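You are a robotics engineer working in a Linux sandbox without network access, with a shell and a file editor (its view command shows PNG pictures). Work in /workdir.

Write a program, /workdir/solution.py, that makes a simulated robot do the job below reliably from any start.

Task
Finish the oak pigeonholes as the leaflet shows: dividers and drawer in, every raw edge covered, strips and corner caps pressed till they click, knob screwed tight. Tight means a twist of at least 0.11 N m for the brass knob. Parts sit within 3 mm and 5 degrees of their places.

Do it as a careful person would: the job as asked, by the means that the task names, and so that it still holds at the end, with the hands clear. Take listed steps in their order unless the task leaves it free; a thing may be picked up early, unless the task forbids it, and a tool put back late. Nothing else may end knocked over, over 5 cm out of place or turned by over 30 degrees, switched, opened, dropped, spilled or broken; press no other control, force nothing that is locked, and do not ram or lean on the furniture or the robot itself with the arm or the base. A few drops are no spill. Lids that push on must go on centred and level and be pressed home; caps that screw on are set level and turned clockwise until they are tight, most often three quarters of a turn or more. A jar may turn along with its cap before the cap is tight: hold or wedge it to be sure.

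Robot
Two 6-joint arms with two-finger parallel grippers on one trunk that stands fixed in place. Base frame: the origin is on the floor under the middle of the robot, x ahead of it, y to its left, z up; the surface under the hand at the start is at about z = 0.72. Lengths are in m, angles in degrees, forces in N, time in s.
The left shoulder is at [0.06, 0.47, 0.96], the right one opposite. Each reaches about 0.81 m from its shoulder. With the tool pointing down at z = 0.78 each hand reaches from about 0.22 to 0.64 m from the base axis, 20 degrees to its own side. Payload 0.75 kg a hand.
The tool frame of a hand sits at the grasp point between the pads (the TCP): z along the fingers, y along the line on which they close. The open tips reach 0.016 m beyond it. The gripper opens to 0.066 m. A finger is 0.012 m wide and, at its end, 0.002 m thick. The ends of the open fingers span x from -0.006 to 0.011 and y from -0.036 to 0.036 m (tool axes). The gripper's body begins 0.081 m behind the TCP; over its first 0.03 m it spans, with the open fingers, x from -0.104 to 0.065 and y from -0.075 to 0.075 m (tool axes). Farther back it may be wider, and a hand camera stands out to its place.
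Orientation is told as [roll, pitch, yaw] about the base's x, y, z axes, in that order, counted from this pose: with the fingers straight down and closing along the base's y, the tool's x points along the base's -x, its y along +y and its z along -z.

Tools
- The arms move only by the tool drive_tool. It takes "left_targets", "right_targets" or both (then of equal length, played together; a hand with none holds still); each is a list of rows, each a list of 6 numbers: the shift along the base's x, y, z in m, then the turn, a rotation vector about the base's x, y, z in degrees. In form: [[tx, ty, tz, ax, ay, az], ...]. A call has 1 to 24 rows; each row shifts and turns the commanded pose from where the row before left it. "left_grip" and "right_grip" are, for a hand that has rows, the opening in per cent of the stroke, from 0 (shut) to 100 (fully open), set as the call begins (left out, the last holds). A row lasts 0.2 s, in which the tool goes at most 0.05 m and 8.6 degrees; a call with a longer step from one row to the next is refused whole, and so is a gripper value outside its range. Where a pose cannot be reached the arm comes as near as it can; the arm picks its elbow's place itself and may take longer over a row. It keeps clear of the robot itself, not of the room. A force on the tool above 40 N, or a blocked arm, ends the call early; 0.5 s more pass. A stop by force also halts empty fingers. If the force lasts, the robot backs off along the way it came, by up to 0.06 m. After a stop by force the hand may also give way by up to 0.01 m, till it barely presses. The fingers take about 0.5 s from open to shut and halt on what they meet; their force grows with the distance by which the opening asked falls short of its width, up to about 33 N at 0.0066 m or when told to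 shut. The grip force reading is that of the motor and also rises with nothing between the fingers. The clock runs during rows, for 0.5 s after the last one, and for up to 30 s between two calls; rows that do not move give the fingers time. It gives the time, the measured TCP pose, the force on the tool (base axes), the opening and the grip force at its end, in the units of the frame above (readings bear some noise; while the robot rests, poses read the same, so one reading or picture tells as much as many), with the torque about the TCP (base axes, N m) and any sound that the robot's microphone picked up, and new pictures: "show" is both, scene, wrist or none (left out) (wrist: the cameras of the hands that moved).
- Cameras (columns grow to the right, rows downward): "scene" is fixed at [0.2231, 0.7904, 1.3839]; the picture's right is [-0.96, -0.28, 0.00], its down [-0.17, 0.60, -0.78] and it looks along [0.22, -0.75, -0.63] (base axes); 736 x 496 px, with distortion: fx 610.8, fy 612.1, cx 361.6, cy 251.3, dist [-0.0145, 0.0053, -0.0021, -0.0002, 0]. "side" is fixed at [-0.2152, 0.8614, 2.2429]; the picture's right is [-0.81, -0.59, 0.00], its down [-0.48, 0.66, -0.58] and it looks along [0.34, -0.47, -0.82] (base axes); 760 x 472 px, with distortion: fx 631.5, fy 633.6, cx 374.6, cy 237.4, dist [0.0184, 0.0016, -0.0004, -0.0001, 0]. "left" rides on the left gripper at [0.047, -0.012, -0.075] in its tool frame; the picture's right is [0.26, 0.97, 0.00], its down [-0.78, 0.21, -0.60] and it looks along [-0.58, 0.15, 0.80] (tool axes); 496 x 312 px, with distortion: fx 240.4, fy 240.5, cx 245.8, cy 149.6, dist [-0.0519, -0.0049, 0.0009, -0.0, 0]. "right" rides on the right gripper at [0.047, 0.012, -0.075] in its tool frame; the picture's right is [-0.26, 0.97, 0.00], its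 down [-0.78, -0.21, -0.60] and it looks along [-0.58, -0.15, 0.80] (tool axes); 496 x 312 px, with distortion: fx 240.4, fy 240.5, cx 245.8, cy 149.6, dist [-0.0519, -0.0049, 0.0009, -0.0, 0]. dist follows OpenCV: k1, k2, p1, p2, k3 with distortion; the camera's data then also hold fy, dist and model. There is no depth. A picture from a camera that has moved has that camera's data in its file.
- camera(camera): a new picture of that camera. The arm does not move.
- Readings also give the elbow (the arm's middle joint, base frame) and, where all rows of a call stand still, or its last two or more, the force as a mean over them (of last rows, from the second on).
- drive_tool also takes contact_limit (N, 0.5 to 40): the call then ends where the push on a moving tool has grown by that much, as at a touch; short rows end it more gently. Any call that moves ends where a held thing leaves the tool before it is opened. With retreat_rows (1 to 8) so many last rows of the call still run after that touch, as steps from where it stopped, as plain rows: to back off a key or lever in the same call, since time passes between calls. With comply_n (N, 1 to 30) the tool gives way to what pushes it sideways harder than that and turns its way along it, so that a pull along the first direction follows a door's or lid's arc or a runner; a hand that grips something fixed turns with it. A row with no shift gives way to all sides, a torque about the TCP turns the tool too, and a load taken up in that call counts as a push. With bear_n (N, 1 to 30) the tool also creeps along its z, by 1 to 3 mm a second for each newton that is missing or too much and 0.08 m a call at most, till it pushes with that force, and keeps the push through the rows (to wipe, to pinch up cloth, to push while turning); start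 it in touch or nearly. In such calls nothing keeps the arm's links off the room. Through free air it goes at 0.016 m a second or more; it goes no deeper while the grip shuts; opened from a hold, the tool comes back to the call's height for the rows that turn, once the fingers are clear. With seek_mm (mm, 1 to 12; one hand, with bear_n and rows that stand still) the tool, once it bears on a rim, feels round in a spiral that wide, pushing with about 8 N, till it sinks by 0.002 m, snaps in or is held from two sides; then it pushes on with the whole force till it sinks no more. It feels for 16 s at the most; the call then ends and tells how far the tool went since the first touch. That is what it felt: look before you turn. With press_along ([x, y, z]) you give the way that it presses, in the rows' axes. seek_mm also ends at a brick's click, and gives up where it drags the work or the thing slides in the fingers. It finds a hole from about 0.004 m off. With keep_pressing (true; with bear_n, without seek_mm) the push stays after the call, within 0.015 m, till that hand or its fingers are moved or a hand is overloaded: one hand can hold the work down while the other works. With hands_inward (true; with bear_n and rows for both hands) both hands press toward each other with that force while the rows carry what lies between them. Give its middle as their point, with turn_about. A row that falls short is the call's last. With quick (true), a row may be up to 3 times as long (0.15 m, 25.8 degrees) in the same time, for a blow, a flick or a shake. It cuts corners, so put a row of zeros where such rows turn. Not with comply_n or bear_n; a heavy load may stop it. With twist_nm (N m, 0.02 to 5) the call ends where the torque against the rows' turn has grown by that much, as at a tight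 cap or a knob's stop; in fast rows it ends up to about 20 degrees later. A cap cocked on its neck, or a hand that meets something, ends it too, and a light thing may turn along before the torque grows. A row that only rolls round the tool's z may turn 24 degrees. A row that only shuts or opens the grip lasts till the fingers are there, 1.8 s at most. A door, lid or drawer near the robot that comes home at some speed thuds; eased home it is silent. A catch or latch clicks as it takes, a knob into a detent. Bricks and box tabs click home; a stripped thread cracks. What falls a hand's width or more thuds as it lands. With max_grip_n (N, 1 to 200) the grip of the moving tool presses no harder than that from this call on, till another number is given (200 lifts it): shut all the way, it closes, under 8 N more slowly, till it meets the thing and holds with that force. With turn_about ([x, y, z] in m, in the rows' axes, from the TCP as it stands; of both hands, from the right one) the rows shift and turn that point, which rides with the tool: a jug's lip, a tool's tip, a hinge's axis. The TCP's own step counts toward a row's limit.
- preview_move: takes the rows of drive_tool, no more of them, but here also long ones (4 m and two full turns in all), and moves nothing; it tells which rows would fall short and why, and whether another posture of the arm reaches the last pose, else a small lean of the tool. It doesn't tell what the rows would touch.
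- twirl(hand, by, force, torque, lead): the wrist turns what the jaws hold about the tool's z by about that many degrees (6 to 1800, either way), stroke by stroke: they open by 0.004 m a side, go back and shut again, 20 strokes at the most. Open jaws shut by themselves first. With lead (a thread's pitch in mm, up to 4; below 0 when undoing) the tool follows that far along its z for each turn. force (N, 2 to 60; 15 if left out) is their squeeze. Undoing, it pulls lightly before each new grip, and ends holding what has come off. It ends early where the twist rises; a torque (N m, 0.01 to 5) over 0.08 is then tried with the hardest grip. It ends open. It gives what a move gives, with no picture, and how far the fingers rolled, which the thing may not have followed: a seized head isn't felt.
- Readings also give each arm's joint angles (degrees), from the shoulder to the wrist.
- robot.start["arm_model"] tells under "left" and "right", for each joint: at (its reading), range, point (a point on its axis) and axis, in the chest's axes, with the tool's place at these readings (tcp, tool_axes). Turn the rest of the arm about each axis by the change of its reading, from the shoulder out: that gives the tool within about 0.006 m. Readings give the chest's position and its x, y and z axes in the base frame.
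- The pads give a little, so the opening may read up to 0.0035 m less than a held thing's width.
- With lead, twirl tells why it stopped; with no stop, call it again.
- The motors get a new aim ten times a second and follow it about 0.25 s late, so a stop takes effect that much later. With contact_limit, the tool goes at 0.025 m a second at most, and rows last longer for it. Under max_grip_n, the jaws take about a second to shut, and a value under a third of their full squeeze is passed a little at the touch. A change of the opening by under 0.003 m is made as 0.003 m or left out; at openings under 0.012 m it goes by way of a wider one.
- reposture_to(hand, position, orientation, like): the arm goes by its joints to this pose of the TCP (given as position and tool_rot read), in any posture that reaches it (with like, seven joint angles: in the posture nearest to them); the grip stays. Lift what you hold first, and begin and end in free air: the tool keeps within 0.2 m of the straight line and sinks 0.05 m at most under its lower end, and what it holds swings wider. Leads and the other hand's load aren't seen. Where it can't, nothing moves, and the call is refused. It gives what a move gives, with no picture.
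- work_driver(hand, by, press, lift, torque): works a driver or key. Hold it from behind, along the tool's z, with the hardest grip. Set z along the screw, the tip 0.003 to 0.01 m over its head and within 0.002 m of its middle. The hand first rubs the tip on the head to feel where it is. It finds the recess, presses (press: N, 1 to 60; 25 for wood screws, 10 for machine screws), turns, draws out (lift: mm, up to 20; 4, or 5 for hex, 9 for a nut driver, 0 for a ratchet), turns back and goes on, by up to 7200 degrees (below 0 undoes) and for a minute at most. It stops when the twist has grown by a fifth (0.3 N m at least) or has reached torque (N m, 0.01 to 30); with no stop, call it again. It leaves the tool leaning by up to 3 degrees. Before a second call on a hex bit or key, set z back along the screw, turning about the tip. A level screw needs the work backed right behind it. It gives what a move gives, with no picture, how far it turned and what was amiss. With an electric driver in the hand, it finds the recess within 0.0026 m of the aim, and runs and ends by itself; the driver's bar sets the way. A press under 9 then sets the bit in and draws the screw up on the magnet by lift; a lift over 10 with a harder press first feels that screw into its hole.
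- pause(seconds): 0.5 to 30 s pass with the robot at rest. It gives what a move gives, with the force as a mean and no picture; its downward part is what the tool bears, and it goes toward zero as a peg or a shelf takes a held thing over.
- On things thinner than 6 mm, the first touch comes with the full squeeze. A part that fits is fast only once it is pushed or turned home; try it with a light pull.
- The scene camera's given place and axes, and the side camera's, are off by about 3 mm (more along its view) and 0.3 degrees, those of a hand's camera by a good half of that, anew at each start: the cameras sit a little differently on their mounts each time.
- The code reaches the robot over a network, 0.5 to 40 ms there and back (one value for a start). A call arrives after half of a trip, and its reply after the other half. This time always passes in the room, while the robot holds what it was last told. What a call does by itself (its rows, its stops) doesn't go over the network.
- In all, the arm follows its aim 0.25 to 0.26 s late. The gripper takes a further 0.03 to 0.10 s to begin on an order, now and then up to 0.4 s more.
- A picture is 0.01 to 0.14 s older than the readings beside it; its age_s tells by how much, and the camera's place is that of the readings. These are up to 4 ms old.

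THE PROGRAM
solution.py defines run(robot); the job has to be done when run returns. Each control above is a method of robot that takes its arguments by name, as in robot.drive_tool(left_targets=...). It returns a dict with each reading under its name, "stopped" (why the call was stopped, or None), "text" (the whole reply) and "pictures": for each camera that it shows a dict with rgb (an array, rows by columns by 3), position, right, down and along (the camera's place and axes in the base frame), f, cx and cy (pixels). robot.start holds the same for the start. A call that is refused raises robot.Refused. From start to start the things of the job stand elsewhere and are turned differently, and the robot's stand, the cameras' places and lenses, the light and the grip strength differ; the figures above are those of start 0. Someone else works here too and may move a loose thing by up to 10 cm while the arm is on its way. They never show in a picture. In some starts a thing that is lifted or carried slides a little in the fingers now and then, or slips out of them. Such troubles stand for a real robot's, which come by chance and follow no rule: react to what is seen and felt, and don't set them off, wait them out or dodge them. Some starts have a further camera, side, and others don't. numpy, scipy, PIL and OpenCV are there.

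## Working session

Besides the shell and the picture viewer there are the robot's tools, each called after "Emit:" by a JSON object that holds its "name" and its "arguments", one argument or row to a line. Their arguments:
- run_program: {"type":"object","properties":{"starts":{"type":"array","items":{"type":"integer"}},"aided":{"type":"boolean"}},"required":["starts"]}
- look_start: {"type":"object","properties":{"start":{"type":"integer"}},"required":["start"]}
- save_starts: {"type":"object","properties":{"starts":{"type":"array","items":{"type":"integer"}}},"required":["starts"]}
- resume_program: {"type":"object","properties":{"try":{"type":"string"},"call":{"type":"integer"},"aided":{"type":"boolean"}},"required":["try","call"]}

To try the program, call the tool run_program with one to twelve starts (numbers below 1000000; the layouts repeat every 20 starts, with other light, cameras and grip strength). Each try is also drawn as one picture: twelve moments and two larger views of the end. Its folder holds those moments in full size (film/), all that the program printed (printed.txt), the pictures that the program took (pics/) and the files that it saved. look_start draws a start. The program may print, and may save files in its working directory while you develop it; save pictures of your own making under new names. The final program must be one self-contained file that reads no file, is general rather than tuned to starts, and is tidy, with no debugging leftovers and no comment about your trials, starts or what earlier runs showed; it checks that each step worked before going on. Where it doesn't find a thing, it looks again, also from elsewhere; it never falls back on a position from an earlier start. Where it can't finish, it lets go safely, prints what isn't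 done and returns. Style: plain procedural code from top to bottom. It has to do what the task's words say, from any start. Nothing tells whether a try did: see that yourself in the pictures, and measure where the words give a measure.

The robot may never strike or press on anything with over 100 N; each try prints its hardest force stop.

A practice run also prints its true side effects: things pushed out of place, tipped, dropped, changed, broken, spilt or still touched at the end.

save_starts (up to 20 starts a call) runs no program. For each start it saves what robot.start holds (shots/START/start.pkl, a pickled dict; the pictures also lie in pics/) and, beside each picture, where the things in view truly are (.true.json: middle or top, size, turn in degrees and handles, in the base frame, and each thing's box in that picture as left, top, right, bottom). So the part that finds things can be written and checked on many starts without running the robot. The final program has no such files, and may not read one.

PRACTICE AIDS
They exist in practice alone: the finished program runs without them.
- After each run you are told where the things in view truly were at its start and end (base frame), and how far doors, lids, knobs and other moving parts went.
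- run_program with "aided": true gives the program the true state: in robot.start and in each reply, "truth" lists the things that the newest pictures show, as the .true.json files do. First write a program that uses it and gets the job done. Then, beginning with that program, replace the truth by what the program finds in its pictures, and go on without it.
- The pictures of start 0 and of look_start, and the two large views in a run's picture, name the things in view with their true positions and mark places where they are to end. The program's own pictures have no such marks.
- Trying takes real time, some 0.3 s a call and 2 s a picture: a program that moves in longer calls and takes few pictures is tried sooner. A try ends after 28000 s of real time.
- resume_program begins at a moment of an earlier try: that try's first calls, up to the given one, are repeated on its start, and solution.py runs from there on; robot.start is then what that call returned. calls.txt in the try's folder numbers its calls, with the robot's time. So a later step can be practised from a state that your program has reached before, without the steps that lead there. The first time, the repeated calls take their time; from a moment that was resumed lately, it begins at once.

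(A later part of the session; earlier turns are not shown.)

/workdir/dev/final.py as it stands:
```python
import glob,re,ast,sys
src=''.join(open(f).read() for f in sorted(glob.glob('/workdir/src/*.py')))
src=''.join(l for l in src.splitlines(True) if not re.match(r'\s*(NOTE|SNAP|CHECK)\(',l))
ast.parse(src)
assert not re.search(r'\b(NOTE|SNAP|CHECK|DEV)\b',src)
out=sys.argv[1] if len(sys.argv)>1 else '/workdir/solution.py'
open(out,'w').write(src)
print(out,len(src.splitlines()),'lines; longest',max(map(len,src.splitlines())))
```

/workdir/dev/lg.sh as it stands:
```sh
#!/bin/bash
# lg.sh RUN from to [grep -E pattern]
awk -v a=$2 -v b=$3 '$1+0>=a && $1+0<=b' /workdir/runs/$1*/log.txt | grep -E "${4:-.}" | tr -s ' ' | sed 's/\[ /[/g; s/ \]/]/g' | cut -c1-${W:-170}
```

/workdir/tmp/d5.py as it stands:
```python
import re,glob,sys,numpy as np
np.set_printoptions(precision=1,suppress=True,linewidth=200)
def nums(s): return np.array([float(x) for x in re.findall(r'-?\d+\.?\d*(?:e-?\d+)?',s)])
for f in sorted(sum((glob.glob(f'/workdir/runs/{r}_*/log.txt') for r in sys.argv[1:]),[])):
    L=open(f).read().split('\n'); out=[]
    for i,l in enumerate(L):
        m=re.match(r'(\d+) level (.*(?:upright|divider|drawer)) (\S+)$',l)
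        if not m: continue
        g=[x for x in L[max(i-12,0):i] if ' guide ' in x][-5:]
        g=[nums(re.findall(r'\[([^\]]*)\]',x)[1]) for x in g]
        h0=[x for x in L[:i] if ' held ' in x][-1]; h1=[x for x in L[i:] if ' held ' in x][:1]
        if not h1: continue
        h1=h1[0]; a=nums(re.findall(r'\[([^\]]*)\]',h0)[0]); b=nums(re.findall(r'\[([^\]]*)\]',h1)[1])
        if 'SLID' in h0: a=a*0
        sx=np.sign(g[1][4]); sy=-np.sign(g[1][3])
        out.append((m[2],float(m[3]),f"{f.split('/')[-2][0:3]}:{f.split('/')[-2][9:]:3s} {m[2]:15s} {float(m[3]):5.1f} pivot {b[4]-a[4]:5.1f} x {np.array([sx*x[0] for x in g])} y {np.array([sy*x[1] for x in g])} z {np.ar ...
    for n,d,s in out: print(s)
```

Emit:
{"name": "run_program", "arguments": {
  "starts": [88,28,29,69,100,102,103,105,106,107,108,109]
}}

```text
start 88: the program ran to its end; ended at 401 s after 242 calls; force stops 0; side effects: none; picture: runs/046_start88/film.png
truly, at the start (base frame, m): upright divider middle [0.503, 0.375, 0.768], turned -90.0 degrees; upright divider middle [0.503, 0.325, 0.768], turned -90.0 degrees; short divider middle [0.558, 0.275, 0.768], turned 0.0 degrees; short divider middle [0.448, 0.275, 0.768], turned 0.0 degrees; short divider middle [0.558, 0.225, 0.768], turned 0.0 degrees; little drawer middle [0.443, 0.21, 0.784], turned 0.0 degrees; corner cap middle [0.338, 0.375, 0.739], turned -90.0 degrees; corner cap middle [0.338, 0.333, 0.739], turned -90.0 degrees; corner cap middle [0.338, 0.291, 0.739], turned -90.0 degrees; corner cap middle [0.338, 0.249, 0.739], turned -90.0 degrees; long edge strip middle [0.448, -0.22, 0.747], turned 0.0 degrees; medium edge strip middle [0.398, -0.298, 0.747], turned -90.0 degrees; medium edge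 strip middle [0.398, -0.376, 0.747], turned -90.0 degrees; long edge strip middle [0.448, -0.259, 0.747], turned 0.0 degrees; medium edge strip middle [0.398, -0.337, 0.747], turned -90.0 degrees; medium edge strip middle [0.398, -0.415, 0.747], turned -90.0 degrees
truly, at the end (base frame, m): upright divider middle [0.452, 0.033, 0.786], turned -90.0 degrees; upright divider middle [0.453, -0.062, 0.786], turned 90.0 degrees; short divider middle [0.421, -0.015, 0.786], turned -90.0 degrees; short divider middle [0.484, 0.08, 0.786], turned -90.0 degrees; short divider middle [0.484, -0.111, 0.786], turned -90.0 degrees; little drawer middle [0.387, -0.014, 0.79], turned -90.0 degrees; corner cap middle [0.338, 0.375, 0.739], turned -90.0 degrees; corner cap middle [0.338, 0.333, 0.739], turned -90.0 degrees; corner cap middle [0.338, 0.291, 0.739], turned -90.0 degrees; corner cap middle [0.338, 0.249, 0.739], turned -90.0 degrees; long edge strip middle [0.448, -0.22, 0.747], turned 0.0 degrees; medium edge strip middle [0.398, -0.298, 0.747], turned -90.0 degrees; medium edge strip middle [0.398, -0.376, 0.747], turned -90.0 degrees; long edge strip middle [0.448, -0.259, 0.747], turned 0.0 degrees; medium edge strip middle [0.398, -0.337, 0.747], turned -90.0 degrees; medium edge strip middle [0.398, -0.415, 0.747], turned -90.0 degrees
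['left upright', 'right upright', 'middle divider', 'right divider', 'left divider', 'drawer']

start 28: the program ran to its end; ended at 435 s after 268 calls; force stops 0; side effects: none; picture: runs/046_start28/film.png
truly, at the start (base frame, m): upright divider middle [0.503, 0.375, 0.768], turned -90.0 degrees; upright divider middle [0.503, 0.325, 0.768], turned -90.0 degrees; short divider middle [0.558, 0.275, 0.768], turned 0.0 degrees; short divider middle [0.448, 0.275, 0.768], turned 0.0 degrees; short divider middle [0.558, 0.225, 0.768], turned 0.0 degrees; little drawer middle [0.443, 0.21, 0.784], turned 0.0 degrees; corner cap middle [0.338, 0.375, 0.739], turned -90.0 degrees; corner cap middle [0.338, 0.333, 0.739], turned -90.0 degrees; corner cap middle [0.338, 0.291, 0.739], turned -90.0 degrees; corner cap middle [0.338, 0.249, 0.739], turned -90.0 degrees; long edge strip middle [0.448, -0.22, 0.747], turned 0.0 degrees; medium edge strip middle [0.398, -0.298, 0.747], turned -90.0 degrees; medium edge strip middle [0.398, -0.376, 0.747], turned -90.0 degrees; long edge strip middle [0.448, -0.259, 0.747], turned 0.0 degrees; medium edge strip middle [0.398, -0.337, 0.747], turned -90.0 degrees; medium edge strip middle [0.398, -0.415, 0.747], turned -90.0 degrees
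truly, at the end (base frame, m): upright divider middle [0.452, 0.034, 0.786], turned -90.0 degrees; upright divider middle [0.453, -0.062, 0.786], turned 90.0 degrees; short divider middle [0.421, -0.015, 0.786], turned -90.0 degrees; short divider middle [0.485, 0.081, 0.786], turned -90.0 degrees; short divider middle [0.484, -0.11, 0.786], turned -90.0 degrees; little drawer middle [0.375, -0.014, 0.85], turned -90.0 degrees; corner cap middle [0.338, 0.375, 0.739], turned -90.0 degrees; corner cap middle [0.338, 0.333, 0.739], turned -90.0 degrees; corner cap middle [0.338, 0.291, 0.739], turned -90.0 degrees; corner cap middle [0.338, 0.249, 0.739], turned -90.0 degrees; long edge strip middle [0.448, -0.22, 0.747], turned 0.0 degrees; medium edge strip middle [0.398, -0.298, 0.747], turned -90.0 degrees; medium edge strip middle [0.398, -0.376, 0.747], turned -90.0 degrees; long edge strip middle [0.448, -0.259, 0.747], turned 0.0 degrees; medium edge strip middle [0.398, -0.337, 0.747], turned -90.0 degrees; medium edge strip middle [0.398, -0.415, 0.747], turned -90.0 degrees
Looking for the drawer afresh, as the drawer sticks.
Looking for the drawer afresh, as no hand can take the drawer to its place.
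Looking for the drawer afresh, as no hand can take the drawer to its place.
t_part(cell,part); CHECK(cell,name)
    ~~~~~~~~^^^^^^^^^^^
  File "solution.py", line 2097, in fit_part
    plan = carry(cell, part)
  File "solution.py", line 2061, in carry
    raise Trouble(f"no hand can take the {name} to its place")
<run_path>.Trouble: no hand can take the drawer to its place

['left upright', 'right upright', 'middle divider', 'right divider', 'left divider']

start 29: the program ran to its end; ended at 407 s after 245 calls; force stops 0; side effects: none; picture: runs/046_start29/film.png
truly, at the start (base frame, m): upright divider middle [0.503, 0.375, 0.768], turned -90.0 degrees; upright divider middle [0.503, 0.325, 0.768], turned -90.0 degrees; short divider middle [0.558, 0.275, 0.768], turned 0.0 degrees; short divider middle [0.448, 0.275, 0.768], turned 0.0 degrees; short divider middle [0.558, 0.225, 0.768], turned 0.0 degrees; little drawer middle [0.443, 0.21, 0.784], turned 0.0 degrees; corner cap middle [0.338, 0.375, 0.739], turned -90.0 degrees; corner cap middle [0.338, 0.333, 0.739], turned -90.0 degrees; corner cap middle [0.338, 0.291, 0.739], turned -90.0 degrees; corner cap middle [0.338, 0.249, 0.739], turned -90.0 degrees; long edge strip middle [0.448, -0.22, 0.747], turned 0.0 degrees; medium edge strip middle [0.398, -0.298, 0.747], turned -90.0 degrees; medium edge strip middle [0.398, -0.376, 0.747], turned -90.0 degrees; long edge strip middle [0.448, -0.259, 0.747], turned 0.0 degrees; medium edge strip middle [0.398, -0.337, 0.747], turned -90.0 degrees; medium edge strip middle [0.398, -0.415, 0.747], turned -90.0 degrees
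truly, at the end (base frame, m): upright divider middle [0.453, 0.032, 0.786], turned -90.0 degrees; upright divider middle [0.453, -0.063, 0.786], turned 90.0 degrees; short divider middle [0.421, -0.015, 0.786], turned -90.0 degrees; short divider middle [0.486, 0.08, 0.786], turned -90.0 degrees; short divider middle [0.484, -0.111, 0.786], turned -90.0 degrees; little drawer middle [0.388, -0.015, 0.79], turned -90.0 degrees; corner cap middle [0.338, 0.375, 0.739], turned -90.0 degrees; corner cap middle [0.338, 0.333, 0.739], turned -90.0 degrees; corner cap middle [0.338, 0.291, 0.739], turned -90.0 degrees; corner cap middle [0.338, 0.249, 0.739], turned -90.0 degrees; long edge strip middle [0.448, -0.22, 0.747], turned 0.0 degrees; medium edge strip middle [0.398, -0.298, 0.747], turned -90.0 degrees; medium edge strip middle [0.398, -0.376, 0.747], turned -90.0 degrees; long edge strip middle [0.448, -0.259, 0.747], turned 0.0 degrees; medium edge strip middle [0.398, -0.337, 0.747], turned -90.0 degrees; medium edge strip middle [0.398, -0.415, 0.747], turned -90.0 degrees
['left upright', 'right upright', 'middle divider', 'right divider', 'left divider', 'drawer']

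start 69: the program ran to its end; ended at 398 s after 237 calls; force stops 0; side effects: none; picture: runs/046_start69/film.png
truly, at the start (base frame, m): upright divider middle [0.503, 0.375, 0.768], turned -90.0 degrees; upright divider middle [0.503, 0.325, 0.768], turned -90.0 degrees; short divider middle [0.558, 0.275, 0.768], turned 0.0 degrees; short divider middle [0.448, 0.275, 0.768], turned 0.0 degrees; short divider middle [0.558, 0.225, 0.768], turned 0.0 degrees; little drawer middle [0.443, 0.21, 0.784], turned 0.0 degrees; corner cap middle [0.338, 0.375, 0.739], turned -90.0 degrees; corner cap middle [0.338, 0.333, 0.739], turned -90.0 degrees; corner cap middle [0.338, 0.291, 0.739], turned -90.0 degrees; corner cap middle [0.338, 0.249, 0.739], turned -90.0 degrees; long edge strip middle [0.448, -0.22, 0.747], turned 0.0 degrees; medium edge strip middle [0.398, -0.298, 0.747], turned -90.0 degrees; medium edge strip middle [0.398, -0.376, 0.747], turned -90.0 degrees; long edge strip middle [0.448, -0.259, 0.747], turned 0.0 degrees; medium edge strip middle [0.398, -0.337, 0.747], turned -90.0 degrees; medium edge strip middle [0.398, -0.415, 0.747], turned -90.0 degrees
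truly, at the end (base frame, m): upright divider middle [0.452, 0.033, 0.786], turned -90.0 degrees; upright divider middle [0.452, -0.062, 0.786], turned 90.0 degrees; short divider middle [0.419, -0.014, 0.786], turned -90.0 degrees; short divider middle [0.484, 0.081, 0.786], turned -90.0 degrees; short divider middle [0.484, -0.11, 0.786], turned -90.0 degrees; little drawer middle [0.386, -0.013, 0.79], turned -90.0 degrees; corner cap middle [0.338, 0.375, 0.739], turned -90.0 degrees; corner cap middle [0.338, 0.333, 0.739], turned -90.0 degrees; corner cap middle [0.338, 0.291, 0.739], turned -90.0 degrees; corner cap middle [0.338, 0.249, 0.739], turned -90.0 degrees; long edge strip middle [0.448, -0.22, 0.747], turned 0.0 degrees; medium edge strip middle [0.398, -0.298, 0.747], turned -90.0 degrees; medium edge strip middle [0.398, -0.376, 0.747], turned -90.0 degrees; long edge strip middle [0.448, -0.259, 0.747], turned 0.0 degrees; medium edge strip middle [0.398, -0.337, 0.747], turned -90.0 degrees; medium edge strip middle [0.398, -0.415, 0.747], turned -90.0 degrees
['left upright', 'right upright', 'middle divider', 'right divider', 'left divider', 'drawer']

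start 100: the program ran to its end; ended at 399 s after 238 calls; force stops 0; side effects: none; picture: runs/046_start100/film.png
truly, at the start (base frame, m): upright divider middle [0.503, 0.375, 0.768], turned -90.0 degrees; upright divider middle [0.503, 0.325, 0.768], turned -90.0 degrees; short divider middle [0.558, 0.275, 0.768], turned 0.0 degrees; short divider middle [0.448, 0.275, 0.768], turned 0.0 degrees; short divider middle [0.558, 0.225, 0.768], turned 0.0 degrees; little drawer middle [0.443, 0.21, 0.784], turned 0.0 degrees; corner cap middle [0.338, 0.375, 0.739], turned -90.0 degrees; corner cap middle [0.338, 0.333, 0.739], turned -90.0 degrees; corner cap middle [0.338, 0.291, 0.739], turned -90.0 degrees; corner cap middle [0.338, 0.249, 0.739], turned -90.0 degrees; long edge strip middle [0.448, -0.22, 0.747], turned 0.0 degrees; medium edge strip middle [0.398, -0.298, 0.747], turned -90.0 degrees; medium edge strip middle [0.398, -0.376, 0.747], turned -90.0 degrees; long edge strip middle [0.448, -0.259, 0.747], turned 0.0 degrees; medium edge strip middle [0.398, -0.337, 0.747], turned -90.0 degrees; medium edge strip middle [0.398, -0.415, 0.747], turned -90.0 degrees
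truly, at the end (base frame, m): upright divider middle [0.452, 0.034, 0.786], turned -90.0 degrees; upright divider middle [0.452, -0.062, 0.786], turned 90.0 degrees; short divider middle [0.42, -0.013, 0.786], turned -90.0 degrees; short divider middle [0.485, 0.081, 0.786], turned -90.0 degrees; short divider middle [0.484, -0.109, 0.786], turned -90.0 degrees; little drawer middle [0.387, -0.013, 0.79], turned -90.0 degrees; corner cap middle [0.338, 0.375, 0.739], turned -90.0 degrees; corner cap middle [0.338, 0.333, 0.739], turned -90.0 degrees; corner cap middle [0.338, 0.291, 0.739], turned -90.0 degrees; corner cap middle [0.338, 0.249, 0.739], turned -90.0 degrees; long edge strip middle [0.448, -0.22, 0.747], turned 0.0 degrees; medium edge strip middle [0.398, -0.298, 0.747], turned -90.0 degrees; medium edge strip middle [0.398, -0.376, 0.747], turned -90.0 degrees; long edge strip middle [0.448, -0.259, 0.747], turned 0.0 degrees; medium edge strip middle [0.398, -0.337, 0.747], turned -90.0 degrees; medium edge strip middle [0.398, -0.415, 0.747], turned -90.0 degrees
['left upright', 'right upright', 'middle divider', 'right divider', 'left divider', 'drawer']

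start 102: the program ran to its end; ended at 751 s after 442 calls; force stops 1, the hardest at 42 N; side effects: none; picture: runs/046_start102/film.png
truly, at the start (base frame, m): upright divider middle [0.503, 0.375, 0.768], turned -90.0 degrees; upright divider middle [0.503, 0.325, 0.768], turned -90.0 degrees; short divider middle [0.558, 0.275, 0.768], turned 0.0 degrees; short divider middle [0.448, 0.275, 0.768], turned 0.0 degrees; short divider middle [0.558, 0.225, 0.768], turned 0.0 degrees; little drawer middle [0.443, 0.21, 0.784], turned 0.0 degrees; corner cap middle [0.338, 0.375, 0.739], turned -90.0 degrees; corner cap middle [0.338, 0.333, 0.739], turned -90.0 degrees; corner cap middle [0.338, 0.291, 0.739], turned -90.0 degrees; corner cap middle [0.338, 0.249, 0.739], turned -90.0 degrees; long edge strip middle [0.448, -0.22, 0.747], turned 0.0 degrees; medium edge strip middle [0.398, -0.298, 0.747], turned -90.0 degrees; medium edge strip middle [0.398, -0.376, 0.747], turned -90.0 degrees; long edge strip middle [0.448, -0.259, 0.747], turned 0.0 degrees; medium edge strip middle [0.398, -0.337, 0.747], turned -90.0 degrees; medium edge strip middle [0.398, -0.415, 0.747], turned -90.0 degrees
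truly, at the end (base frame, m): upright divider middle [0.453, 0.033, 0.786], turned -90.0 degrees; upright divider middle [0.452, -0.062, 0.786], turned 90.0 degrees; short divider middle [0.421, -0.015, 0.786], turned -90.0 degrees; short divider middle [0.485, 0.08, 0.786], turned -90.0 degrees; short divider middle [0.484, -0.11, 0.786], turned -90.0 degrees; little drawer middle [0.387, -0.014, 0.79], turned -90.0 degrees; corner cap middle [0.338, 0.375, 0.739], turned -90.0 degrees; corner cap middle [0.338, 0.333, 0.739], turned -90.0 degrees; corner cap middle [0.338, 0.291, 0.739], turned -90.0 degrees; corner cap middle [0.338, 0.249, 0.739], turned -90.0 degrees; long edge strip middle [0.448, -0.22, 0.747], turned 0.0 degrees; medium edge strip middle [0.398, -0.298, 0.747], turned -90.0 degrees; medium edge strip middle [0.398, -0.376, 0.747], turned -90.0 degrees; long edge strip middle [0.448, -0.259, 0.747], turned 0.0 degrees; medium edge strip middle [0.398, -0.337, 0.747], turned -90.0 degrees; medium edge strip middle [0.398, -0.415, 0.747], turned -90.0 degrees
Looking for the left divider afresh, as the left hand was stopped: stopped in row 7 (left hand): the force on the tool passed its limit at 42 N (the readings are from after the stop); the commanded pose is now the measured one.
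Looking for the left divider afresh, as the left divider doesn't go in.
['left upright', 'right upright', 'middle divider', 'right divider', 'left divider', 'drawer']

start 103: the program ran to its end; ended at 229 s after 133 calls; force stops 0; side effects: none; picture: runs/046_start103/film.png
truly, at the start (base frame, m): upright divider middle [0.503, 0.375, 0.768], turned -90.0 degrees; upright divider middle [0.503, 0.325, 0.768], turned -90.0 degrees; short divider middle [0.558, 0.275, 0.768], turned 0.0 degrees; short divider middle [0.448, 0.275, 0.768], turned 0.0 degrees; short divider middle [0.558, 0.225, 0.768], turned 0.0 degrees; little drawer middle [0.443, 0.21, 0.784], turned 0.0 degrees; corner cap middle [0.338, 0.375, 0.739], turned -90.0 degrees; corner cap middle [0.338, 0.333, 0.739], turned -90.0 degrees; corner cap middle [0.338, 0.291, 0.739], turned -90.0 degrees; corner cap middle [0.338, 0.249, 0.739], turned -90.0 degrees; long edge strip middle [0.448, -0.22, 0.747], turned 0.0 degrees; medium edge strip middle [0.398, -0.298, 0.747], turned -90.0 degrees; medium edge strip middle [0.398, -0.376, 0.747], turned -90.0 degrees; long edge strip middle [0.448, -0.259, 0.747], turned 0.0 degrees; medium edge strip middle [0.398, -0.337, 0.747], turned -90.0 degrees; medium edge strip middle [0.398, -0.415, 0.747], turned -90.0 degrees
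truly, at the end (base frame, m): upright divider middle [0.464, 0.071, 0.795], turned -176.0 degrees; upright divider middle [0.503, 0.325, 0.768], turned -90.0 degrees; short divider middle [0.558, 0.275, 0.768], turned 0.0 degrees; short divider middle [0.448, 0.275, 0.768], turned 0.0 degrees; short divider middle [0.558, 0.225, 0.768], turned 0.0 degrees; little drawer middle [0.388, -0.019, 0.79], turned -92.0 degrees; corner cap middle [0.338, 0.375, 0.739], turned -90.0 degrees; corner cap middle [0.338, 0.333, 0.739], turned -90.0 degrees; corner cap middle [0.338, 0.291, 0.739], turned -90.0 degrees; corner cap middle [0.338, 0.249, 0.739], turned -90.0 degrees; long edge strip middle [0.448, -0.22, 0.747], turned 0.0 degrees; medium edge strip middle [0.398, -0.298, 0.747], turned -90.0 degrees; medium edge strip middle [0.398, -0.376, 0.747], turned -90.0 degrees; long edge strip middle [0.448, -0.259, 0.747], turned 0.0 degrees; medium edge strip middle [0.398, -0.337, 0.747], turned -90.0 degrees; medium edge strip middle [0.398, -0.415, 0.747], turned -90.0 degrees
Looking for the left upright afresh, as the left arm can't reach [  0.  49. 136.].
Looking for the left upright afresh, as the left hand doesn't get to [ -2.  30. 137.].
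Looking for the left upright afresh, as the left hand doesn't get to [ -1.  31. 137.].
"opening"])
    ~~~~~~^^^^^^^^^^^^^^^^^^^^^^^^^^^^^^^^^^^^^^^^^^^^^^^^^^^^^^^^^^^^^^^^^^^^^^^^^^^^^^^^^^
  File "solution.py", line 1478, in travel
    raise Trouble(f"the {arm['hand']} hand doesn't get to {np.round(target[:3, 3])}")
<run_path>.Trouble: the left hand doesn't get to [ -2.  30. 137.]

['drawer']

start 105: the program ran to its end; ended at 499 s after 295 calls; force stops 0; side effects: none; picture: runs/046_start105/film.png
truly, at the start (base frame, m): upright divider middle [0.503, 0.375, 0.768], turned -90.0 degrees; upright divider middle [0.503, 0.325, 0.768], turned -90.0 degrees; short divider middle [0.558, 0.275, 0.768], turned 0.0 degrees; short divider middle [0.448, 0.275, 0.768], turned 0.0 degrees; short divider middle [0.558, 0.225, 0.768], turned 0.0 degrees; little drawer middle [0.443, 0.21, 0.784], turned 0.0 degrees; corner cap middle [0.338, 0.375, 0.739], turned -90.0 degrees; corner cap middle [0.338, 0.333, 0.739], turned -90.0 degrees; corner cap middle [0.338, 0.291, 0.739], turned -90.0 degrees; corner cap middle [0.338, 0.249, 0.739], turned -90.0 degrees; long edge strip middle [0.448, -0.22, 0.747], turned 0.0 degrees; medium edge strip middle [0.398, -0.298, 0.747], turned -90.0 degrees; medium edge strip middle [0.398, -0.376, 0.747], turned -90.0 degrees; long edge strip middle [0.448, -0.259, 0.747], turned 0.0 degrees; medium edge strip middle [0.398, -0.337, 0.747], turned -90.0 degrees; medium edge strip middle [0.398, -0.415, 0.747], turned -90.0 degrees
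truly, at the end (base frame, m): upright divider middle [0.453, 0.034, 0.786], turned -90.0 degrees; upright divider middle [0.453, -0.062, 0.786], turned 90.0 degrees; short divider middle [0.42, -0.013, 0.786], turned -90.0 degrees; short divider middle [0.485, 0.081, 0.786], turned -90.0 degrees; short divider middle [0.485, -0.11, 0.786], turned -91.0 degrees; little drawer middle [0.386, -0.013, 0.79], turned 90.0 degrees; corner cap middle [0.338, 0.375, 0.739], turned -90.0 degrees; corner cap middle [0.338, 0.333, 0.739], turned -90.0 degrees; corner cap middle [0.338, 0.291, 0.739], turned -90.0 degrees; corner cap middle [0.338, 0.249, 0.739], turned -90.0 degrees; long edge strip middle [0.448, -0.22, 0.747], turned 0.0 degrees; medium edge strip middle [0.398, -0.298, 0.747], turned -90.0 degrees; medium edge strip middle [0.398, -0.376, 0.747], turned -90.0 degrees; long edge strip middle [0.448, -0.259, 0.747], turned 0.0 degrees; medium edge strip middle [0.398, -0.337, 0.747], turned -90.0 degrees; medium edge strip middle [0.398, -0.415, 0.747], turned -90.0 degrees
['left upright', 'right upright', 'middle divider', 'right divider', 'left divider', 'drawer']

start 106: the program ran to its end; ended at 483 s after 279 calls; force stops 0; side effects: none; picture: runs/046_start106/film.png
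truly, at the start (base frame, m): upright divider middle [0.503, 0.375, 0.768], turned -90.0 degrees; upright divider middle [0.503, 0.325, 0.768], turned -90.0 degrees; short divider middle [0.558, 0.275, 0.768], turned 0.0 degrees; short divider middle [0.448, 0.275, 0.768], turned 0.0 degrees; short divider middle [0.558, 0.225, 0.768], turned 0.0 degrees; little drawer middle [0.443, 0.21, 0.784], turned 0.0 degrees; corner cap middle [0.338, 0.375, 0.739], turned -90.0 degrees; corner cap middle [0.338, 0.333, 0.739], turned -90.0 degrees; corner cap middle [0.338, 0.291, 0.739], turned -90.0 degrees; corner cap middle [0.338, 0.249, 0.739], turned -90.0 degrees; long edge strip middle [0.448, -0.22, 0.747], turned 0.0 degrees; medium edge strip middle [0.398, -0.298, 0.747], turned -90.0 degrees; medium edge strip middle [0.398, -0.376, 0.747], turned -90.0 degrees; long edge strip middle [0.448, -0.259, 0.747], turned 0.0 degrees; medium edge strip middle [0.398, -0.337, 0.747], turned -90.0 degrees; medium edge strip middle [0.398, -0.415, 0.747], turned -90.0 degrees
truly, at the end (base frame, m): upright divider middle [0.453, 0.033, 0.786], turned -90.0 degrees; upright divider middle [0.452, -0.063, 0.786], turned 90.0 degrees; short divider middle [0.421, -0.014, 0.786], turned -90.0 degrees; short divider middle [0.485, 0.08, 0.786], turned -90.0 degrees; short divider middle [0.484, -0.11, 0.786], turned -90.0 degrees; little drawer middle [0.387, -0.015, 0.79], turned -90.0 degrees; corner cap middle [0.338, 0.375, 0.739], turned -90.0 degrees; corner cap middle [0.338, 0.333, 0.739], turned -90.0 degrees; corner cap middle [0.338, 0.291, 0.739], turned -90.0 degrees; corner cap middle [0.338, 0.249, 0.739], turned -90.0 degrees; long edge strip middle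 [0.448, -0.22, 0.747], turned 0.0 degrees; medium edge strip middle [0.398, -0.298, 0.747], turned -90.0 degrees; medium edge strip middle [0.398, -0.376, 0.747], turned -90.0 degrees; long edge strip middle [0.448, -0.259, 0.747], turned 0.0 degrees; medium edge strip middle [0.398, -0.337, 0.747], turned -90.0 degrees; medium edge strip middle [0.398, -0.415, 0.747], turned -90.0 degrees
['left upright', 'right upright', 'middle divider', 'right divider', 'left divider', 'drawer']

start 107: the program ran to its end; ended at 445 s after 267 calls; force stops 0; side effects: none; picture: runs/046_start107/film.png
truly, at the start (base frame, m): upright divider middle [0.503, 0.375, 0.768], turned -90.0 degrees; upright divider middle [0.503, 0.325, 0.768], turned -90.0 degrees; short divider middle [0.558, 0.275, 0.768], turned 0.0 degrees; short divider middle [0.448, 0.275, 0.768], turned 0.0 degrees; short divider middle [0.558, 0.225, 0.768], turned 0.0 degrees; little drawer middle [0.443, 0.21, 0.784], turned 0.0 degrees; corner cap middle [0.338, 0.375, 0.739], turned -90.0 degrees; corner cap middle [0.338, 0.333, 0.739], turned -90.0 degrees; corner cap middle [0.338, 0.291, 0.739], turned -90.0 degrees; corner cap middle [0.338, 0.249, 0.739], turned -90.0 degrees; long edge strip middle [0.448, -0.22, 0.747], turned 0.0 degrees; medium edge strip middle [0.398, -0.298, 0.747], turned -90.0 degrees; medium edge strip middle [0.398, -0.376, 0.747], turned -90.0 degrees; long edge strip middle [0.448, -0.259, 0.747], turned 0.0 degrees; medium edge strip middle [0.398, -0.337, 0.747], turned -90.0 degrees; medium edge strip middle [0.398, -0.415, 0.747], turned -90.0 degrees
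truly, at the end (base frame, m): upright divider middle [0.452, 0.033, 0.786], turned -90.0 degrees; upright divider middle [0.452, -0.062, 0.786], turned 90.0 degrees; short divider middle [0.42, -0.014, 0.786], turned -90.0 degrees; short divider middle [0.485, 0.081, 0.786], turned -90.0 degrees; short divider middle [0.484, -0.109, 0.786], turned -90.0 degrees; little drawer middle [0.386, -0.014, 0.79], turned -90.0 degrees; corner cap middle [0.338, 0.375, 0.739], turned -90.0 degrees; corner cap middle [0.338, 0.333, 0.739], turned -90.0 degrees; corner cap middle [0.338, 0.291, 0.739], turned -90.0 degrees; corner cap middle [0.338, 0.249, 0.739], turned -90.0 degrees; long edge strip middle [0.448, -0.22, 0.747], turned 0.0 degrees; medium edge strip middle [0.398, -0.298, 0.747], turned -90.0 degrees; medium edge strip middle [0.398, -0.376, 0.747], turned -90.0 degrees; long edge strip middle [0.448, -0.259, 0.747], turned 0.0 degrees; medium edge strip middle [0.398, -0.337, 0.747], turned -90.0 degrees; medium edge strip middle [0.398, -0.415, 0.747], turned -90.0 degrees
['left upright', 'right upright', 'middle divider', 'right divider', 'left divider', 'drawer']

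start 108: the program ran to its end; ended at 439 s after 257 calls; force stops 0; side effects: none; picture: runs/046_start108/film.png
truly, at the start (base frame, m): upright divider middle [0.503, 0.375, 0.768], turned -90.0 degrees; upright divider middle [0.503, 0.325, 0.768], turned -90.0 degrees; short divider middle [0.558, 0.275, 0.768], turned 0.0 degrees; short divider middle [0.448, 0.275, 0.768], turned 0.0 degrees; short divider middle [0.558, 0.225, 0.768], turned 0.0 degrees; little drawer middle [0.443, 0.21, 0.784], turned 0.0 degrees; corner cap middle [0.338, 0.375, 0.739], turned -90.0 degrees; corner cap middle [0.338, 0.333, 0.739], turned -90.0 degrees; corner cap middle [0.338, 0.291, 0.739], turned -90.0 degrees; corner cap middle [0.338, 0.249, 0.739], turned -90.0 degrees; long edge strip middle [0.448, -0.22, 0.747], turned 0.0 degrees; medium edge strip middle [0.398, -0.298, 0.747], turned -90.0 degrees; medium edge strip middle [0.398, -0.376, 0.747], turned -90.0 degrees; long edge strip middle [0.448, -0.259, 0.747], turned 0.0 degrees; medium edge strip middle [0.398, -0.337, 0.747], turned -90.0 degrees; medium edge strip middle [0.398, -0.415, 0.747], turned -90.0 degrees
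truly, at the end (base frame, m): upright divider middle [0.453, 0.033, 0.786], turned -90.0 degrees; upright divider middle [0.453, -0.063, 0.786], turned 90.0 degrees; short divider middle [0.421, -0.015, 0.786], turned -90.0 degrees; short divider middle [0.484, 0.081, 0.786], turned -90.0 degrees; short divider middle [0.484, -0.11, 0.786], turned -90.0 degrees; little drawer middle [0.387, -0.014, 0.79], turned -90.0 degrees; corner cap middle [0.338, 0.375, 0.739], turned -90.0 degrees; corner cap middle [0.338, 0.333, 0.739], turned -90.0 degrees; corner cap middle [0.338, 0.291, 0.739], turned -90.0 degrees; corner cap middle [0.338, 0.249, 0.739], turned -90.0 degrees; long edge strip middle [0.448, -0.22, 0.747], turned 0.0 degrees; medium edge strip middle [0.398, -0.298, 0.747], turned -90.0 degrees; medium edge strip middle [0.398, -0.376, 0.747], turned -90.0 degrees; long edge strip middle [0.448, -0.259, 0.747], turned 0.0 degrees; medium edge strip middle [0.398, -0.337, 0.747], turned -90.0 degrees; medium edge strip middle [0.398, -0.415, 0.747], turned -90.0 degrees
['left upright', 'right upright', 'middle divider', 'right divider', 'left divider', 'drawer']

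start 109: the program ran to its end; ended at 435 s after 261 calls; force stops 0; side effects: none; picture: runs/046_start109/film.png
truly, at the start (base frame, m): upright divider middle [0.503, 0.375, 0.768], turned -90.0 degrees; upright divider middle [0.503, 0.325, 0.768], turned -90.0 degrees; short divider middle [0.558, 0.275, 0.768], turned 0.0 degrees; short divider middle [0.448, 0.275, 0.768], turned 0.0 degrees; short divider middle [0.558, 0.225, 0.768], turned 0.0 degrees; little drawer middle [0.443, 0.21, 0.784], turned 0.0 degrees; corner cap middle [0.338, 0.375, 0.739], turned -90.0 degrees; corner cap middle [0.338, 0.333, 0.739], turned -90.0 degrees; corner cap middle [0.338, 0.291, 0.739], turned -90.0 degrees; corner cap middle [0.338, 0.249, 0.739], turned -90.0 degrees; long edge strip middle [0.448, -0.22, 0.747], turned 0.0 degrees; medium edge strip middle [0.398, -0.298, 0.747], turned -90.0 degrees; medium edge strip middle [0.398, -0.376, 0.747], turned -90.0 degrees; long edge strip middle [0.448, -0.259, 0.747], turned 0.0 degrees; medium edge strip middle [0.398, -0.337, 0.747], turned -90.0 degrees; medium edge strip middle [0.398, -0.415, 0.747], turned -90.0 degrees
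truly, at the end (base frame, m): upright divider middle [0.452, 0.033, 0.786], turned -90.0 degrees; upright divider middle [0.452, -0.063, 0.786], turned 90.0 degrees; short divider middle [0.421, -0.015, 0.786], turned -90.0 degrees; short divider middle [0.484, 0.08, 0.786], turned -90.0 degrees; short divider middle [0.485, -0.11, 0.786], turned -90.0 degrees; little drawer middle [0.386, -0.014, 0.79], turned -90.0 degrees; corner cap middle [0.338, 0.375, 0.739], turned -90.0 degrees; corner cap middle [0.338, 0.333, 0.739], turned -90.0 degrees; corner cap middle [0.338, 0.291, 0.739], turned -90.0 degrees; corner cap middle [0.338, 0.249, 0.739], turned -90.0 degrees; long edge strip middle [0.448, -0.22, 0.747], turned 0.0 degrees; medium edge strip middle [0.398, -0.298, 0.747], turned -90.0 degrees; medium edge strip middle [0.398, -0.376, 0.747], turned -90.0 degrees; long edge strip middle [0.448, -0.259, 0.747], turned 0.0 degrees; medium edge strip middle [0.398, -0.337, 0.747], turned -90.0 degrees; medium edge strip middle [0.398, -0.415, 0.747], turned -90.0 degrees
['left upright', 'right upright', 'middle divider', 'right divider', 'left divider', 'drawer']
```

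```bash
cd /workdir; python3 dev/final.py; for r in runs/046_*; do echo -n "$(basename $r | sed 's/_start/:/') "; for n in "left upright" "right upright" "middle divider" "right divider" "left divider" drawer; do echo -n "$(grep -c "level $n" $r/log.txt) "; done; echo -n " | "; done | fold -w 168; echo; python3 tmp/d5.py 046 > tmp/a.txt; grep -E "drawer" tmp/a.txt; echo; W=160 dev/lg.sh 046_start28 200 300 'guide|level|entered|held|PLAN|TROUBLE|grip|CHECK' | awk '/PLAN drawer/,0' | head -60
```

```text
/workdir/solution.py 2221 lines; longest 120
046:100 1 1 1 1 1 1  | 046:102 1 1 1 1 10 1  | 046:103 2 0 0 0 0 1  | 046:105 1 1 1 1 1 1  | 046:106 1 1 1 1 1 1  | 046:107 1 1 1 1 1 1  | 046:108 1 1 1 1 1 1  | 046:10
9 1 1 1 1 1 1  | 046:28 1 1 1 1 1 1  | 046:29 1 1 1 1 1 1  | 046:69 1 1 1 1 1 1  | 046:88 1 1 1 1 1 1  | 
046:100 drawer            8.4 pivot   0.0 x [ 7.7 10.3  3.2 -1.9  1. ] y [ 7.5  5.5  5.6 13.7  0.1] z [-3.   0.6 -3.8 -2.1 -8.7]
046:102 drawer            8.4 pivot  -0.0 x [ 6.3 10.7  3.7 -1.1  1. ] y [ 6.2  4.8  5.6 12.7 -0. ] z [-1.5 -2.6 -5.6 -5.2 -8.7]
046:103 drawer            7.3 pivot   0.3 x [ 6.4 12.1  4.4  0.2  0.2] y [ 5.9  5.   4.5 13.1  1.6] z [ 1.1  0.2 -4.8 -3.4 -7.4]
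046:105 drawer            8.6 pivot  -0.1 x [ 7.  12.1  3.5  0.8  1.3] y [ 6.3  4.7  5.2 12.9 -0.8] z [-0.3 -0.5 -2.9 -4.9 -8.8]
046:106 drawer            8.5 pivot  -0.0 x [ 6.1 10.9  3.9 -0.4  1.1] y [ 5.9  5.5  4.5 12.3  0.1] z [ 0.3  0.7 -4.  -1.7 -8.6]
046:107 drawer            7.7 pivot  -0.2 x [ 7.  12.2  4.9 -0.7  1.9] y [ 6.3  5.3  5.1 13.8  0.8] z [ 1.6  0.4 -3.  -3.2 -7.9]
046:108 drawer            9.5 pivot  -0.0 x [ 6.2 11.5  4.  -0.7  0.5] y [ 6.2  5.3  4.9 14.6  0.9] z [-0.2 -0.8 -5.1 -4.1 -9.8]
046:109 drawer            7.9 pivot   0.2 x [ 5.2 10.7  4.8  0.2  1.2] y [ 7.5  6.4  6.3 15.4  1.2] z [ 1.2  1.1 -4.1 -2.1 -8.3]
046:28  drawer            7.5 pivot   1.9 x [ 7.2 12.3  4.9  0.9  2.5] y [ 6.6  5.   3.  11.   0.6] z [ 0.2 -1.2 -3.6 -3.8 -7.7]
046:29  drawer            8.2 pivot  -0.0 x [ 6.6 10.6  3.  -1.9  0.5] y [ 8.   4.5  6.2 14.6  1.3] z [-1.3  1.1 -3.8 -2.5 -8.5]
046:69  drawer            7.1 pivot  -0.1 x [ 6.7 11.8  3.2 -1.2 -1.1] y [ 6.5  5.8  6.7 13.9  3.1] z [ 0.  -0.6 -5.1 -3.9 -7.3]
046:88  drawer            9.0 pivot   0.1 x [ 5.5 10.9  2.3 -0.6 -0.1] y [ 6.   5.2  3.5 12.5  0.7] z [ 1.2  0.4 -3.2 -3.5 -9.2]

207 PLAN drawer left 0.47 [0. 0. -26.45] [0.26 0. -0.97] ('left', True)
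216 grip drawer 52.0 of 54 [0.29 -0.55 -0.28 -0.24 -0.21 -0.19]
219 held [-0.03 0.86 -0.13 -0.43 0.01 0.08] 121 133 | far [-0.02 0.85 -0.16 -0.39 0.03 0.08] 121 133 
221 held [-0.02 0.86 -0.18 -0.38 0.05 0.11] 121 132 | far [-0.01 0.85 -0.19 -0.35 0.06 0.11] 121 132 
223 guide [-3. -3. -4. 1. 1.] [-7.25 -6.61 0.24 6.14 -4.93 -0.05] [-0.1, -0.6, 0.9]
224 guide [1.2 -3. -4. 1. 1.] [-12.33 -5.04 -1.16 6.07 -4.9 0.34] [4.6, -7.0, -1.8]
225 guide [1.2 -3. -4. 0. 1.] [-4.89 -2.97 -3.59 6.15 0.38 0.32] [-2.2, 3.7, -0.9]
226 guide [0.8 0.8 -4. 0. 1.] [-0.91 -10.96 -3.83 5.86 0.17 -0.25] [5.0, -7.2, -2.2]
227 guide [0. 0.2 -5. 0. 0.] [-2.51 -0.55 -7.67 -0.04 0.18 -0.13] [-5.6, 6.3, -1.3]
227 level drawer 7.55
228 guide [-1. -0.31 -11.5 0. 0. 0.06] [-0.77 -0.03 -8.98 -0.04 -0.11 0.08] [-2.3, 3.5, 5.1]
229 guide [-0.4 1. -11.5 0. 0. -0.01] [0.29 -0.56 -8.81 0.25 -0.21 -0.03] [4.6, -7.3, 0.8]
230 guide [0.91 2.42 -11.5 0. 0. 0.01] [-1.02 -0.99 -8.63 0.44 -0.3 0.04] [5.4, -8.7, 1.3]
231 held [0.21 0.93 -0.45 -0.78 1.84 0.09] 111 123 | far [0.28 0.85 -0.55 -0.59 1.94 0.14] 112 123 
231 entered drawer 7.35
232 guide [-1. 0.09 -13.35 0. 0. -0.08] [2.18 -1.78 -10.3 0.18 -0.2 -0.06] [0.8, -2.1, 4.9]
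233 guide [0.75 -0.7 -16.16 0. 0. -0.01] [0.49 -2.31 -10.7 0.47 -0.82 -0.24] [4.8, -8.6, 1.1]
234 guide [1.4 0.2 -16.14 0. 0. 0.11] [0.06 -2.32 -10.61 0.56 -1.01 -0.09] [5.1, -7.4, 1.2]
235 guide [1.8 1.39 -15.92 0. 0. 0.1] [-0.63 -2.12 -10.43 0.57 -0.9 0.2] [5.4, -8.6, 0.9]
236 guide [1. -1.11 -15.81 0. 0. -0.05] [0.64 -1.68 -11.39 0.19 -0.51 -0.05] [-6.9, 6.0, 2.1]
237 guide [1.8 0.2 -17.05 0. 0. 0.4] [0.76 -1.94 -11.55 0.66 -0.79 0.23] [4.6, -5.9, -0.3]
238 guide [1.8 0.87 -17. 0. 0. -0.32] [0.41 -2.96 -11.32 0.66 -0.62 -0.48] [3.3, -6.1, -0.3]
239 guide [2.6 2.28 -16.89 0. 0. 0.08] [-0.44 -3.38 -11.14 0.85 -0.93 -0.4] [5.0, -7.5, 1.4]
240 guide [0.2 0.73 -16.5 0. 0. 0.24] [1.31 -3.02 -13.03 0.48 -0.49 0.15] [-4.8, 6.0, 1.5]
241 guide [0. 0.5 -11.] [1.93 -2.67 -5.22 0.58 -0.32 -0.57] [0.7, -1.8, -2.7]
242 held [-0.1 0.14 -0.13 -1.32 -0.23 -0.07] 4 129 | far [-1.82 -0.1 -7.52 0.86 3.14 1.25] 79 138 SLID
243 guide [0.63 -3.2 -18.7 0. 0. 0.25] [1.31 2.58 -4.94 0.86 -1.3 -0.15] [1.8, -4.7, 5.8]
244 guide [1. 0.37 -10.03 0. 0. 0.2] [0.42 1.02 -5.03 0.67 -0.98 0.18] [5.1, -6.3, 0.8]
245 guide [1.4 2.2 -10.35 0. 0. 0.01] [-0.89 -0.06 -5.36 0.86 -0.68 0.04] [5.1, -8.0, 1.2]
246 guide [1.6 3. -10.88 0. 0. -0.01] [-0.9 -0.39 -5.37 0.95 -0.69 -0.03] [5.4, -7.6, 0.7]
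247 guide [0.9 -0.2 -10.89 0. 0. 0.01] [-0.45 0.63 -5.6 0.48 -0.61 -0.31] [-6.4, 5.0, 4.2]
248 guide [1.52 1.8 -11.19 0. 0. 0.56] [-0.19 -1.12 -5.97 0.77 -0.67 0.31] [5.4, -7.0, 3.0]
249 guide [1.8 2.16 -11.5 0. 0. -0.27] [-0.42 -1.56 -6.35 0.86 -0.8 -0.36] [0.5, -2.3, 6.2]
250 guide [2.6 3.79 -11.79 0. 0. 0.04] [-0.82 -2.36 -6.25 0.86 -0.8 -0.26] [6.4, -8.6, 1.5]
251 guide [0.2 1.6 -11.7 0. 0. 0.15] [-0.29 -1.61 -6.05 0.67 -0.69 -0.03] [-4.5, 6.9, 3.9]
252 guide [0.51 -1.66 -11.57 0. 0. 0.09] [0.34 -0.23 -5.91 0.39 -0.61 -0.15] [-6.1, 5.2, 4.1]
253 guide [0.91 -0.64 -11.5 0. 0. 0.12] [0.63 -0.23 -5.72 0.39 -0.6 -0.05] [4.5, -4.7, 1.9]
254 guide [1.4 1.08 -11.31 0. 0. 0.09] [0.16 -1.19 -6.05 0.58 -0.49 0.02] [3.8, -5.6, 0.4]
254 TROUBLE the drawer sticks
259 == CHECK found drawer clock 412.3 real 707 cpu 45
259 TROUBLE no hand can take the drawer to its place
262 == CHECK found drawer clock 419.7 real 716 cpu 48
262 TROUBLE no hand can take the drawer to its place
265 == CHECK found drawer clock 426.8 real 725 cpu 52
265 == CHECK failed clock 426.8 real 725 cpu 52
```

```bash
cd /workdir; W=160 dev/lg.sh 046_start103 0 100 'guide|level|entered|held|PLAN|TROUBLE|grip|CHECK|see|BAD' | head -70
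```

```text
10 == CHECK start clock 20.5 real 34 cpu 8
12 see drawer [0.21 -0.12 0.05 -0.01 -0.02 0.08] 45 95
14 see drawer [0.04 0.04 0.05 0. -0. 0.] 56 71
18 grip drawer 51.8 of 54 [-2.46 0.59 -0.8 0.37 0.58 0.2]
21 held [0.09 0.26 0.11 1.02 0.16 0.27] 17 111 | far [1.87 -0.36 5.42 -0.57 1.91 0.79] 76 101 SLID
23 held [-0.24 -0.38 -0.01 -4.94 -0.66 -0.83] 49 86 | far [-0.42 0.79 3.71 -1.46 -0.28 -0.89] 52 84 
28 == CHECK displaced clock 50.5 real 78 cpu 11
28 PLAN left upright left 0.67 [0. 0. -33.95] [0.34 0. -0.94] ('left', True)
30 see left upright [0.02 0.02 -0.03 -0.01 0.01 0.02] 131 148
30 see drawer [0. 0. 0. 0. 0. 0.] 0 0
32 see left upright [-0.06 0.03 -0.04 -0. -0.05 -0.03] 156 191
32 see drawer [0. 0. 0. 0. 0. 0.] 0 0
36 grip left upright 15.5 of 16 [0.46 -0.4 -0.13 -0.24 0.09 0.05]
39 held [-0.65 0.04 0.5 -0.34 -0.14 0.3] 170 240 | far [-0.76 0.07 0.62 -0.35 -0.18 0.32] 167 238 
41 held [-0.67 0.02 0.53 -0.3 -0.16 0.25] 167 241 | far [-0.81 0.05 0.68 -0.31 -0.21 0.28] 167 240 
43 guide [-2.5 -3. -4. 1. 1.] [-1.49 28.11 -3.03 -19.8 -2.21 -0.51] [0.8, 1.1, -0.1]
44 guide [1.2 -3. -4. 1. 1.] [-1.9 28.2 -3.35 -20.06 -2.35 -0.53] [8.6, -5.6, -2.8]
45 guide [1.2 -3. -4. 0. 1.] [0.36 28.5 -5.78 -19.92 -0.42 -0.41] [-2.7, 4.1, -1.2]
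46 guide [0.8 0.8 -4. 0. 1.] [0.11 29.99 -5.5 -20.21 -0.36 -0.39] [4.9, -7.8, -2.1]
47 guide [0. 0.2 -5. 0. 0.] [0.43 3.64 -4.85 -0.12 0.1 -0.1] [-5.7, 7.4, 0.4]
47 level left upright 4.69
48 guide [0.14 -1. -10.69 0. 0. 0.05] [-0.89 1.1 -10.46 -0.03 0.1 0.14] [-1.7, 2.4, 2.9]
49 held [0.05 -0. 0.76 0.04 -5.04 -0.99] 138 229 | far [-1.47 -0.02 0.6 -0.02 -6.88 -0.4] 164 240 SLID
49 entered left upright -0.85
50 guide [0. 0. 15.] [-1.3 1.28 14.46 -0.04 0.2 -0.44] [-7.2, 7.6, -3.1]
52 held [0.01 0.05 0.08 -0.15 -0.1 0.12] 171 242 | far [-0. 0.05 0.1 -0.15 -0.11 0.12] 171 242 
54 guide [-3.7 -3.6 -4. 1. 1.] [-0.81 26.26 -5.01 -19.82 -1.98 -0.5] [-0.4, -0.1, -0.3]
55 guide [1.2 -3.6 -4. 1. 1.] [-4.5 26.27 -4.22 -19.89 -2.29 -0.46] [7.1, -5.7, -3.3]
56 guide [1.2 -3.6 -4. 0. 1.] [-1.26 27.33 -7.57 -20.24 0.08 -0.25] [-3.2, 4.2, -1.6]
57 guide [0.8 0.8 -4. 0. 1.] [-1.65 27.86 -6.68 -20.34 0.07 -0.27] [5.3, -7.7, -3.2]
58 guide [0. 0.2 -5. 0. 0.] [-1.5 1.14 -8.69 -0. 0.16 0.04] [-5.3, 7.9, -1.8]
58 level left upright 8.43
59 guide [-0.87 -0.57 -11.5 0. 0. -0.02] [-0.89 0.75 -14.82 0.2 0.25 -0.01] [-2.1, 5.0, 0.8]
60 held [-0.11 0. 0.19 0.44 -0.83 -0.32] 190 250 | far [-0.18 0.04 0.27 0.4 -0.87 -0.3] 190 250 
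60 entered left upright 14.52
61 guide [0.07 0.98 -20.52 0. 0. -0.09] [-1.35 0.69 -15.98 -0.45 -0.32 -0.13] [-6.6, 6.0, 3.6]
62 guide [0. 0.5 -11.44] [-0.83 0.16 -7.06 -0.45 -0.22 -0.16] [-1.3, 0.7, -3.7]
63 held [-0.12 0.02 0.2 0.43 -0.89 -0.29] 191 251 | far [-0.19 0.05 0.27 0.4 -0.94 -0.26] 191 251 
64 guide [0.94 2.7 -21.44 0. 0. 0.11] [-1.4 1.29 -16.67 -0.82 -0.51 0.04] [1.9, -2.6, -2.4]
65 guide [0. 0.5 -11.81] [0.81 -0.76 0.55 -0.84 -0.7 -0.11] [-2.0, 2.9, -4.1]
66 held [-0.19 -0.03 0.27 0.65 -1.11 -0.07] 190 253 | far [-0.29 0.03 0.37 0.58 -1.19 -0.03] 189 253 
67 guide [1. -0.2 -21.81 0. 0. 0.19] [-2.86 -2.78 -15.48 -0.62 -0.53 -0.46] [1.4, -1.4, 4.1]
68 guide [0. 0.5 -11.] [0.62 1.05 -7.02 -0.13 -0.24 -0.38] [-0.3, -0.3, -4.3]
69 held [0.32 0.12 0.45 0.28 -1.95 -1.43] 104 236 | far [-0.68 0.01 -0.03 0.31 -9.68 0.24] 204 265 SLID
70 guide [1.8 0.96 -20.58 0. 0. 0.65] [-2.85 -1.21 -14.94 -0.34 -0.64 0.45] [-6.4, 7.6, 1.6]
71 guide [0. 0.5 -11.] [-1.81 -0.4 -7.62 -0.35 -0.15 -0.18] [-8.1, 8.7, -2.4]
72 held [-0.41 -0.06 0.23 0.1 -3.94 -0.81] 155 260 | far [-0.68 -0. -0.14 -0.13 -8.08 0.13] 201 273 SLID
72 TROUBLE the left arm can't reach [0. 49. 136.]
76 == CHECK found left upright clock 129.6 real 227 cpu 20
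76 PLAN left upright left 0.76 [0. 0. -33.95] [0.34 0. -0.94] ('left', True)
79 TROUBLE the left hand doesn't get to [-2. 30. 137.]
82 == CHECK found left upright clock 141.6 real 247 cpu 23
82 PLAN left upright left 0.77 [0. 0. -33.95] [0.34 0. -0.94] ('left', True)
85 TROUBLE the left hand doesn't get to [-1. 31. 137.]
89 == CHECK found left upright clock 155.3 real 268 cpu 25
89 PLAN left upright left 0.77 [0. 0. -33.95] [0.34 0. -0.94] ('left', True)
 fit_part(cell,part); CHECK(cell,name)
 travel(cell, arm, raised(high, max(115 - apply(high, TIP)[2], 0)), grip=plan["opening"])
92 == CHECK failed clock 162.9 real 279 cpu 26
92 PLAN drawer left 0.62 [0. 0. -26.45] [0.26 0. -0.97] ('left', True)
95 see drawer [0.44 0.82 -0. 0. 0. 0.08] 0 89
97 == CHECK found drawer clock 171.2 real 293 cpu 29
97 == CHECK staged drawer clock 171.2 real 293 cpu 29
97 PLAN drawer left 1.88 [0. 0. -10.95] [0.34 0. -0.94] ('left', True)
99 see drawer [-0.1 0.35 0.11 -0. -0.04 -0.41] 50 63
99 see left upright [0. 0. 0. 0. 0. 0.] 0 0
```

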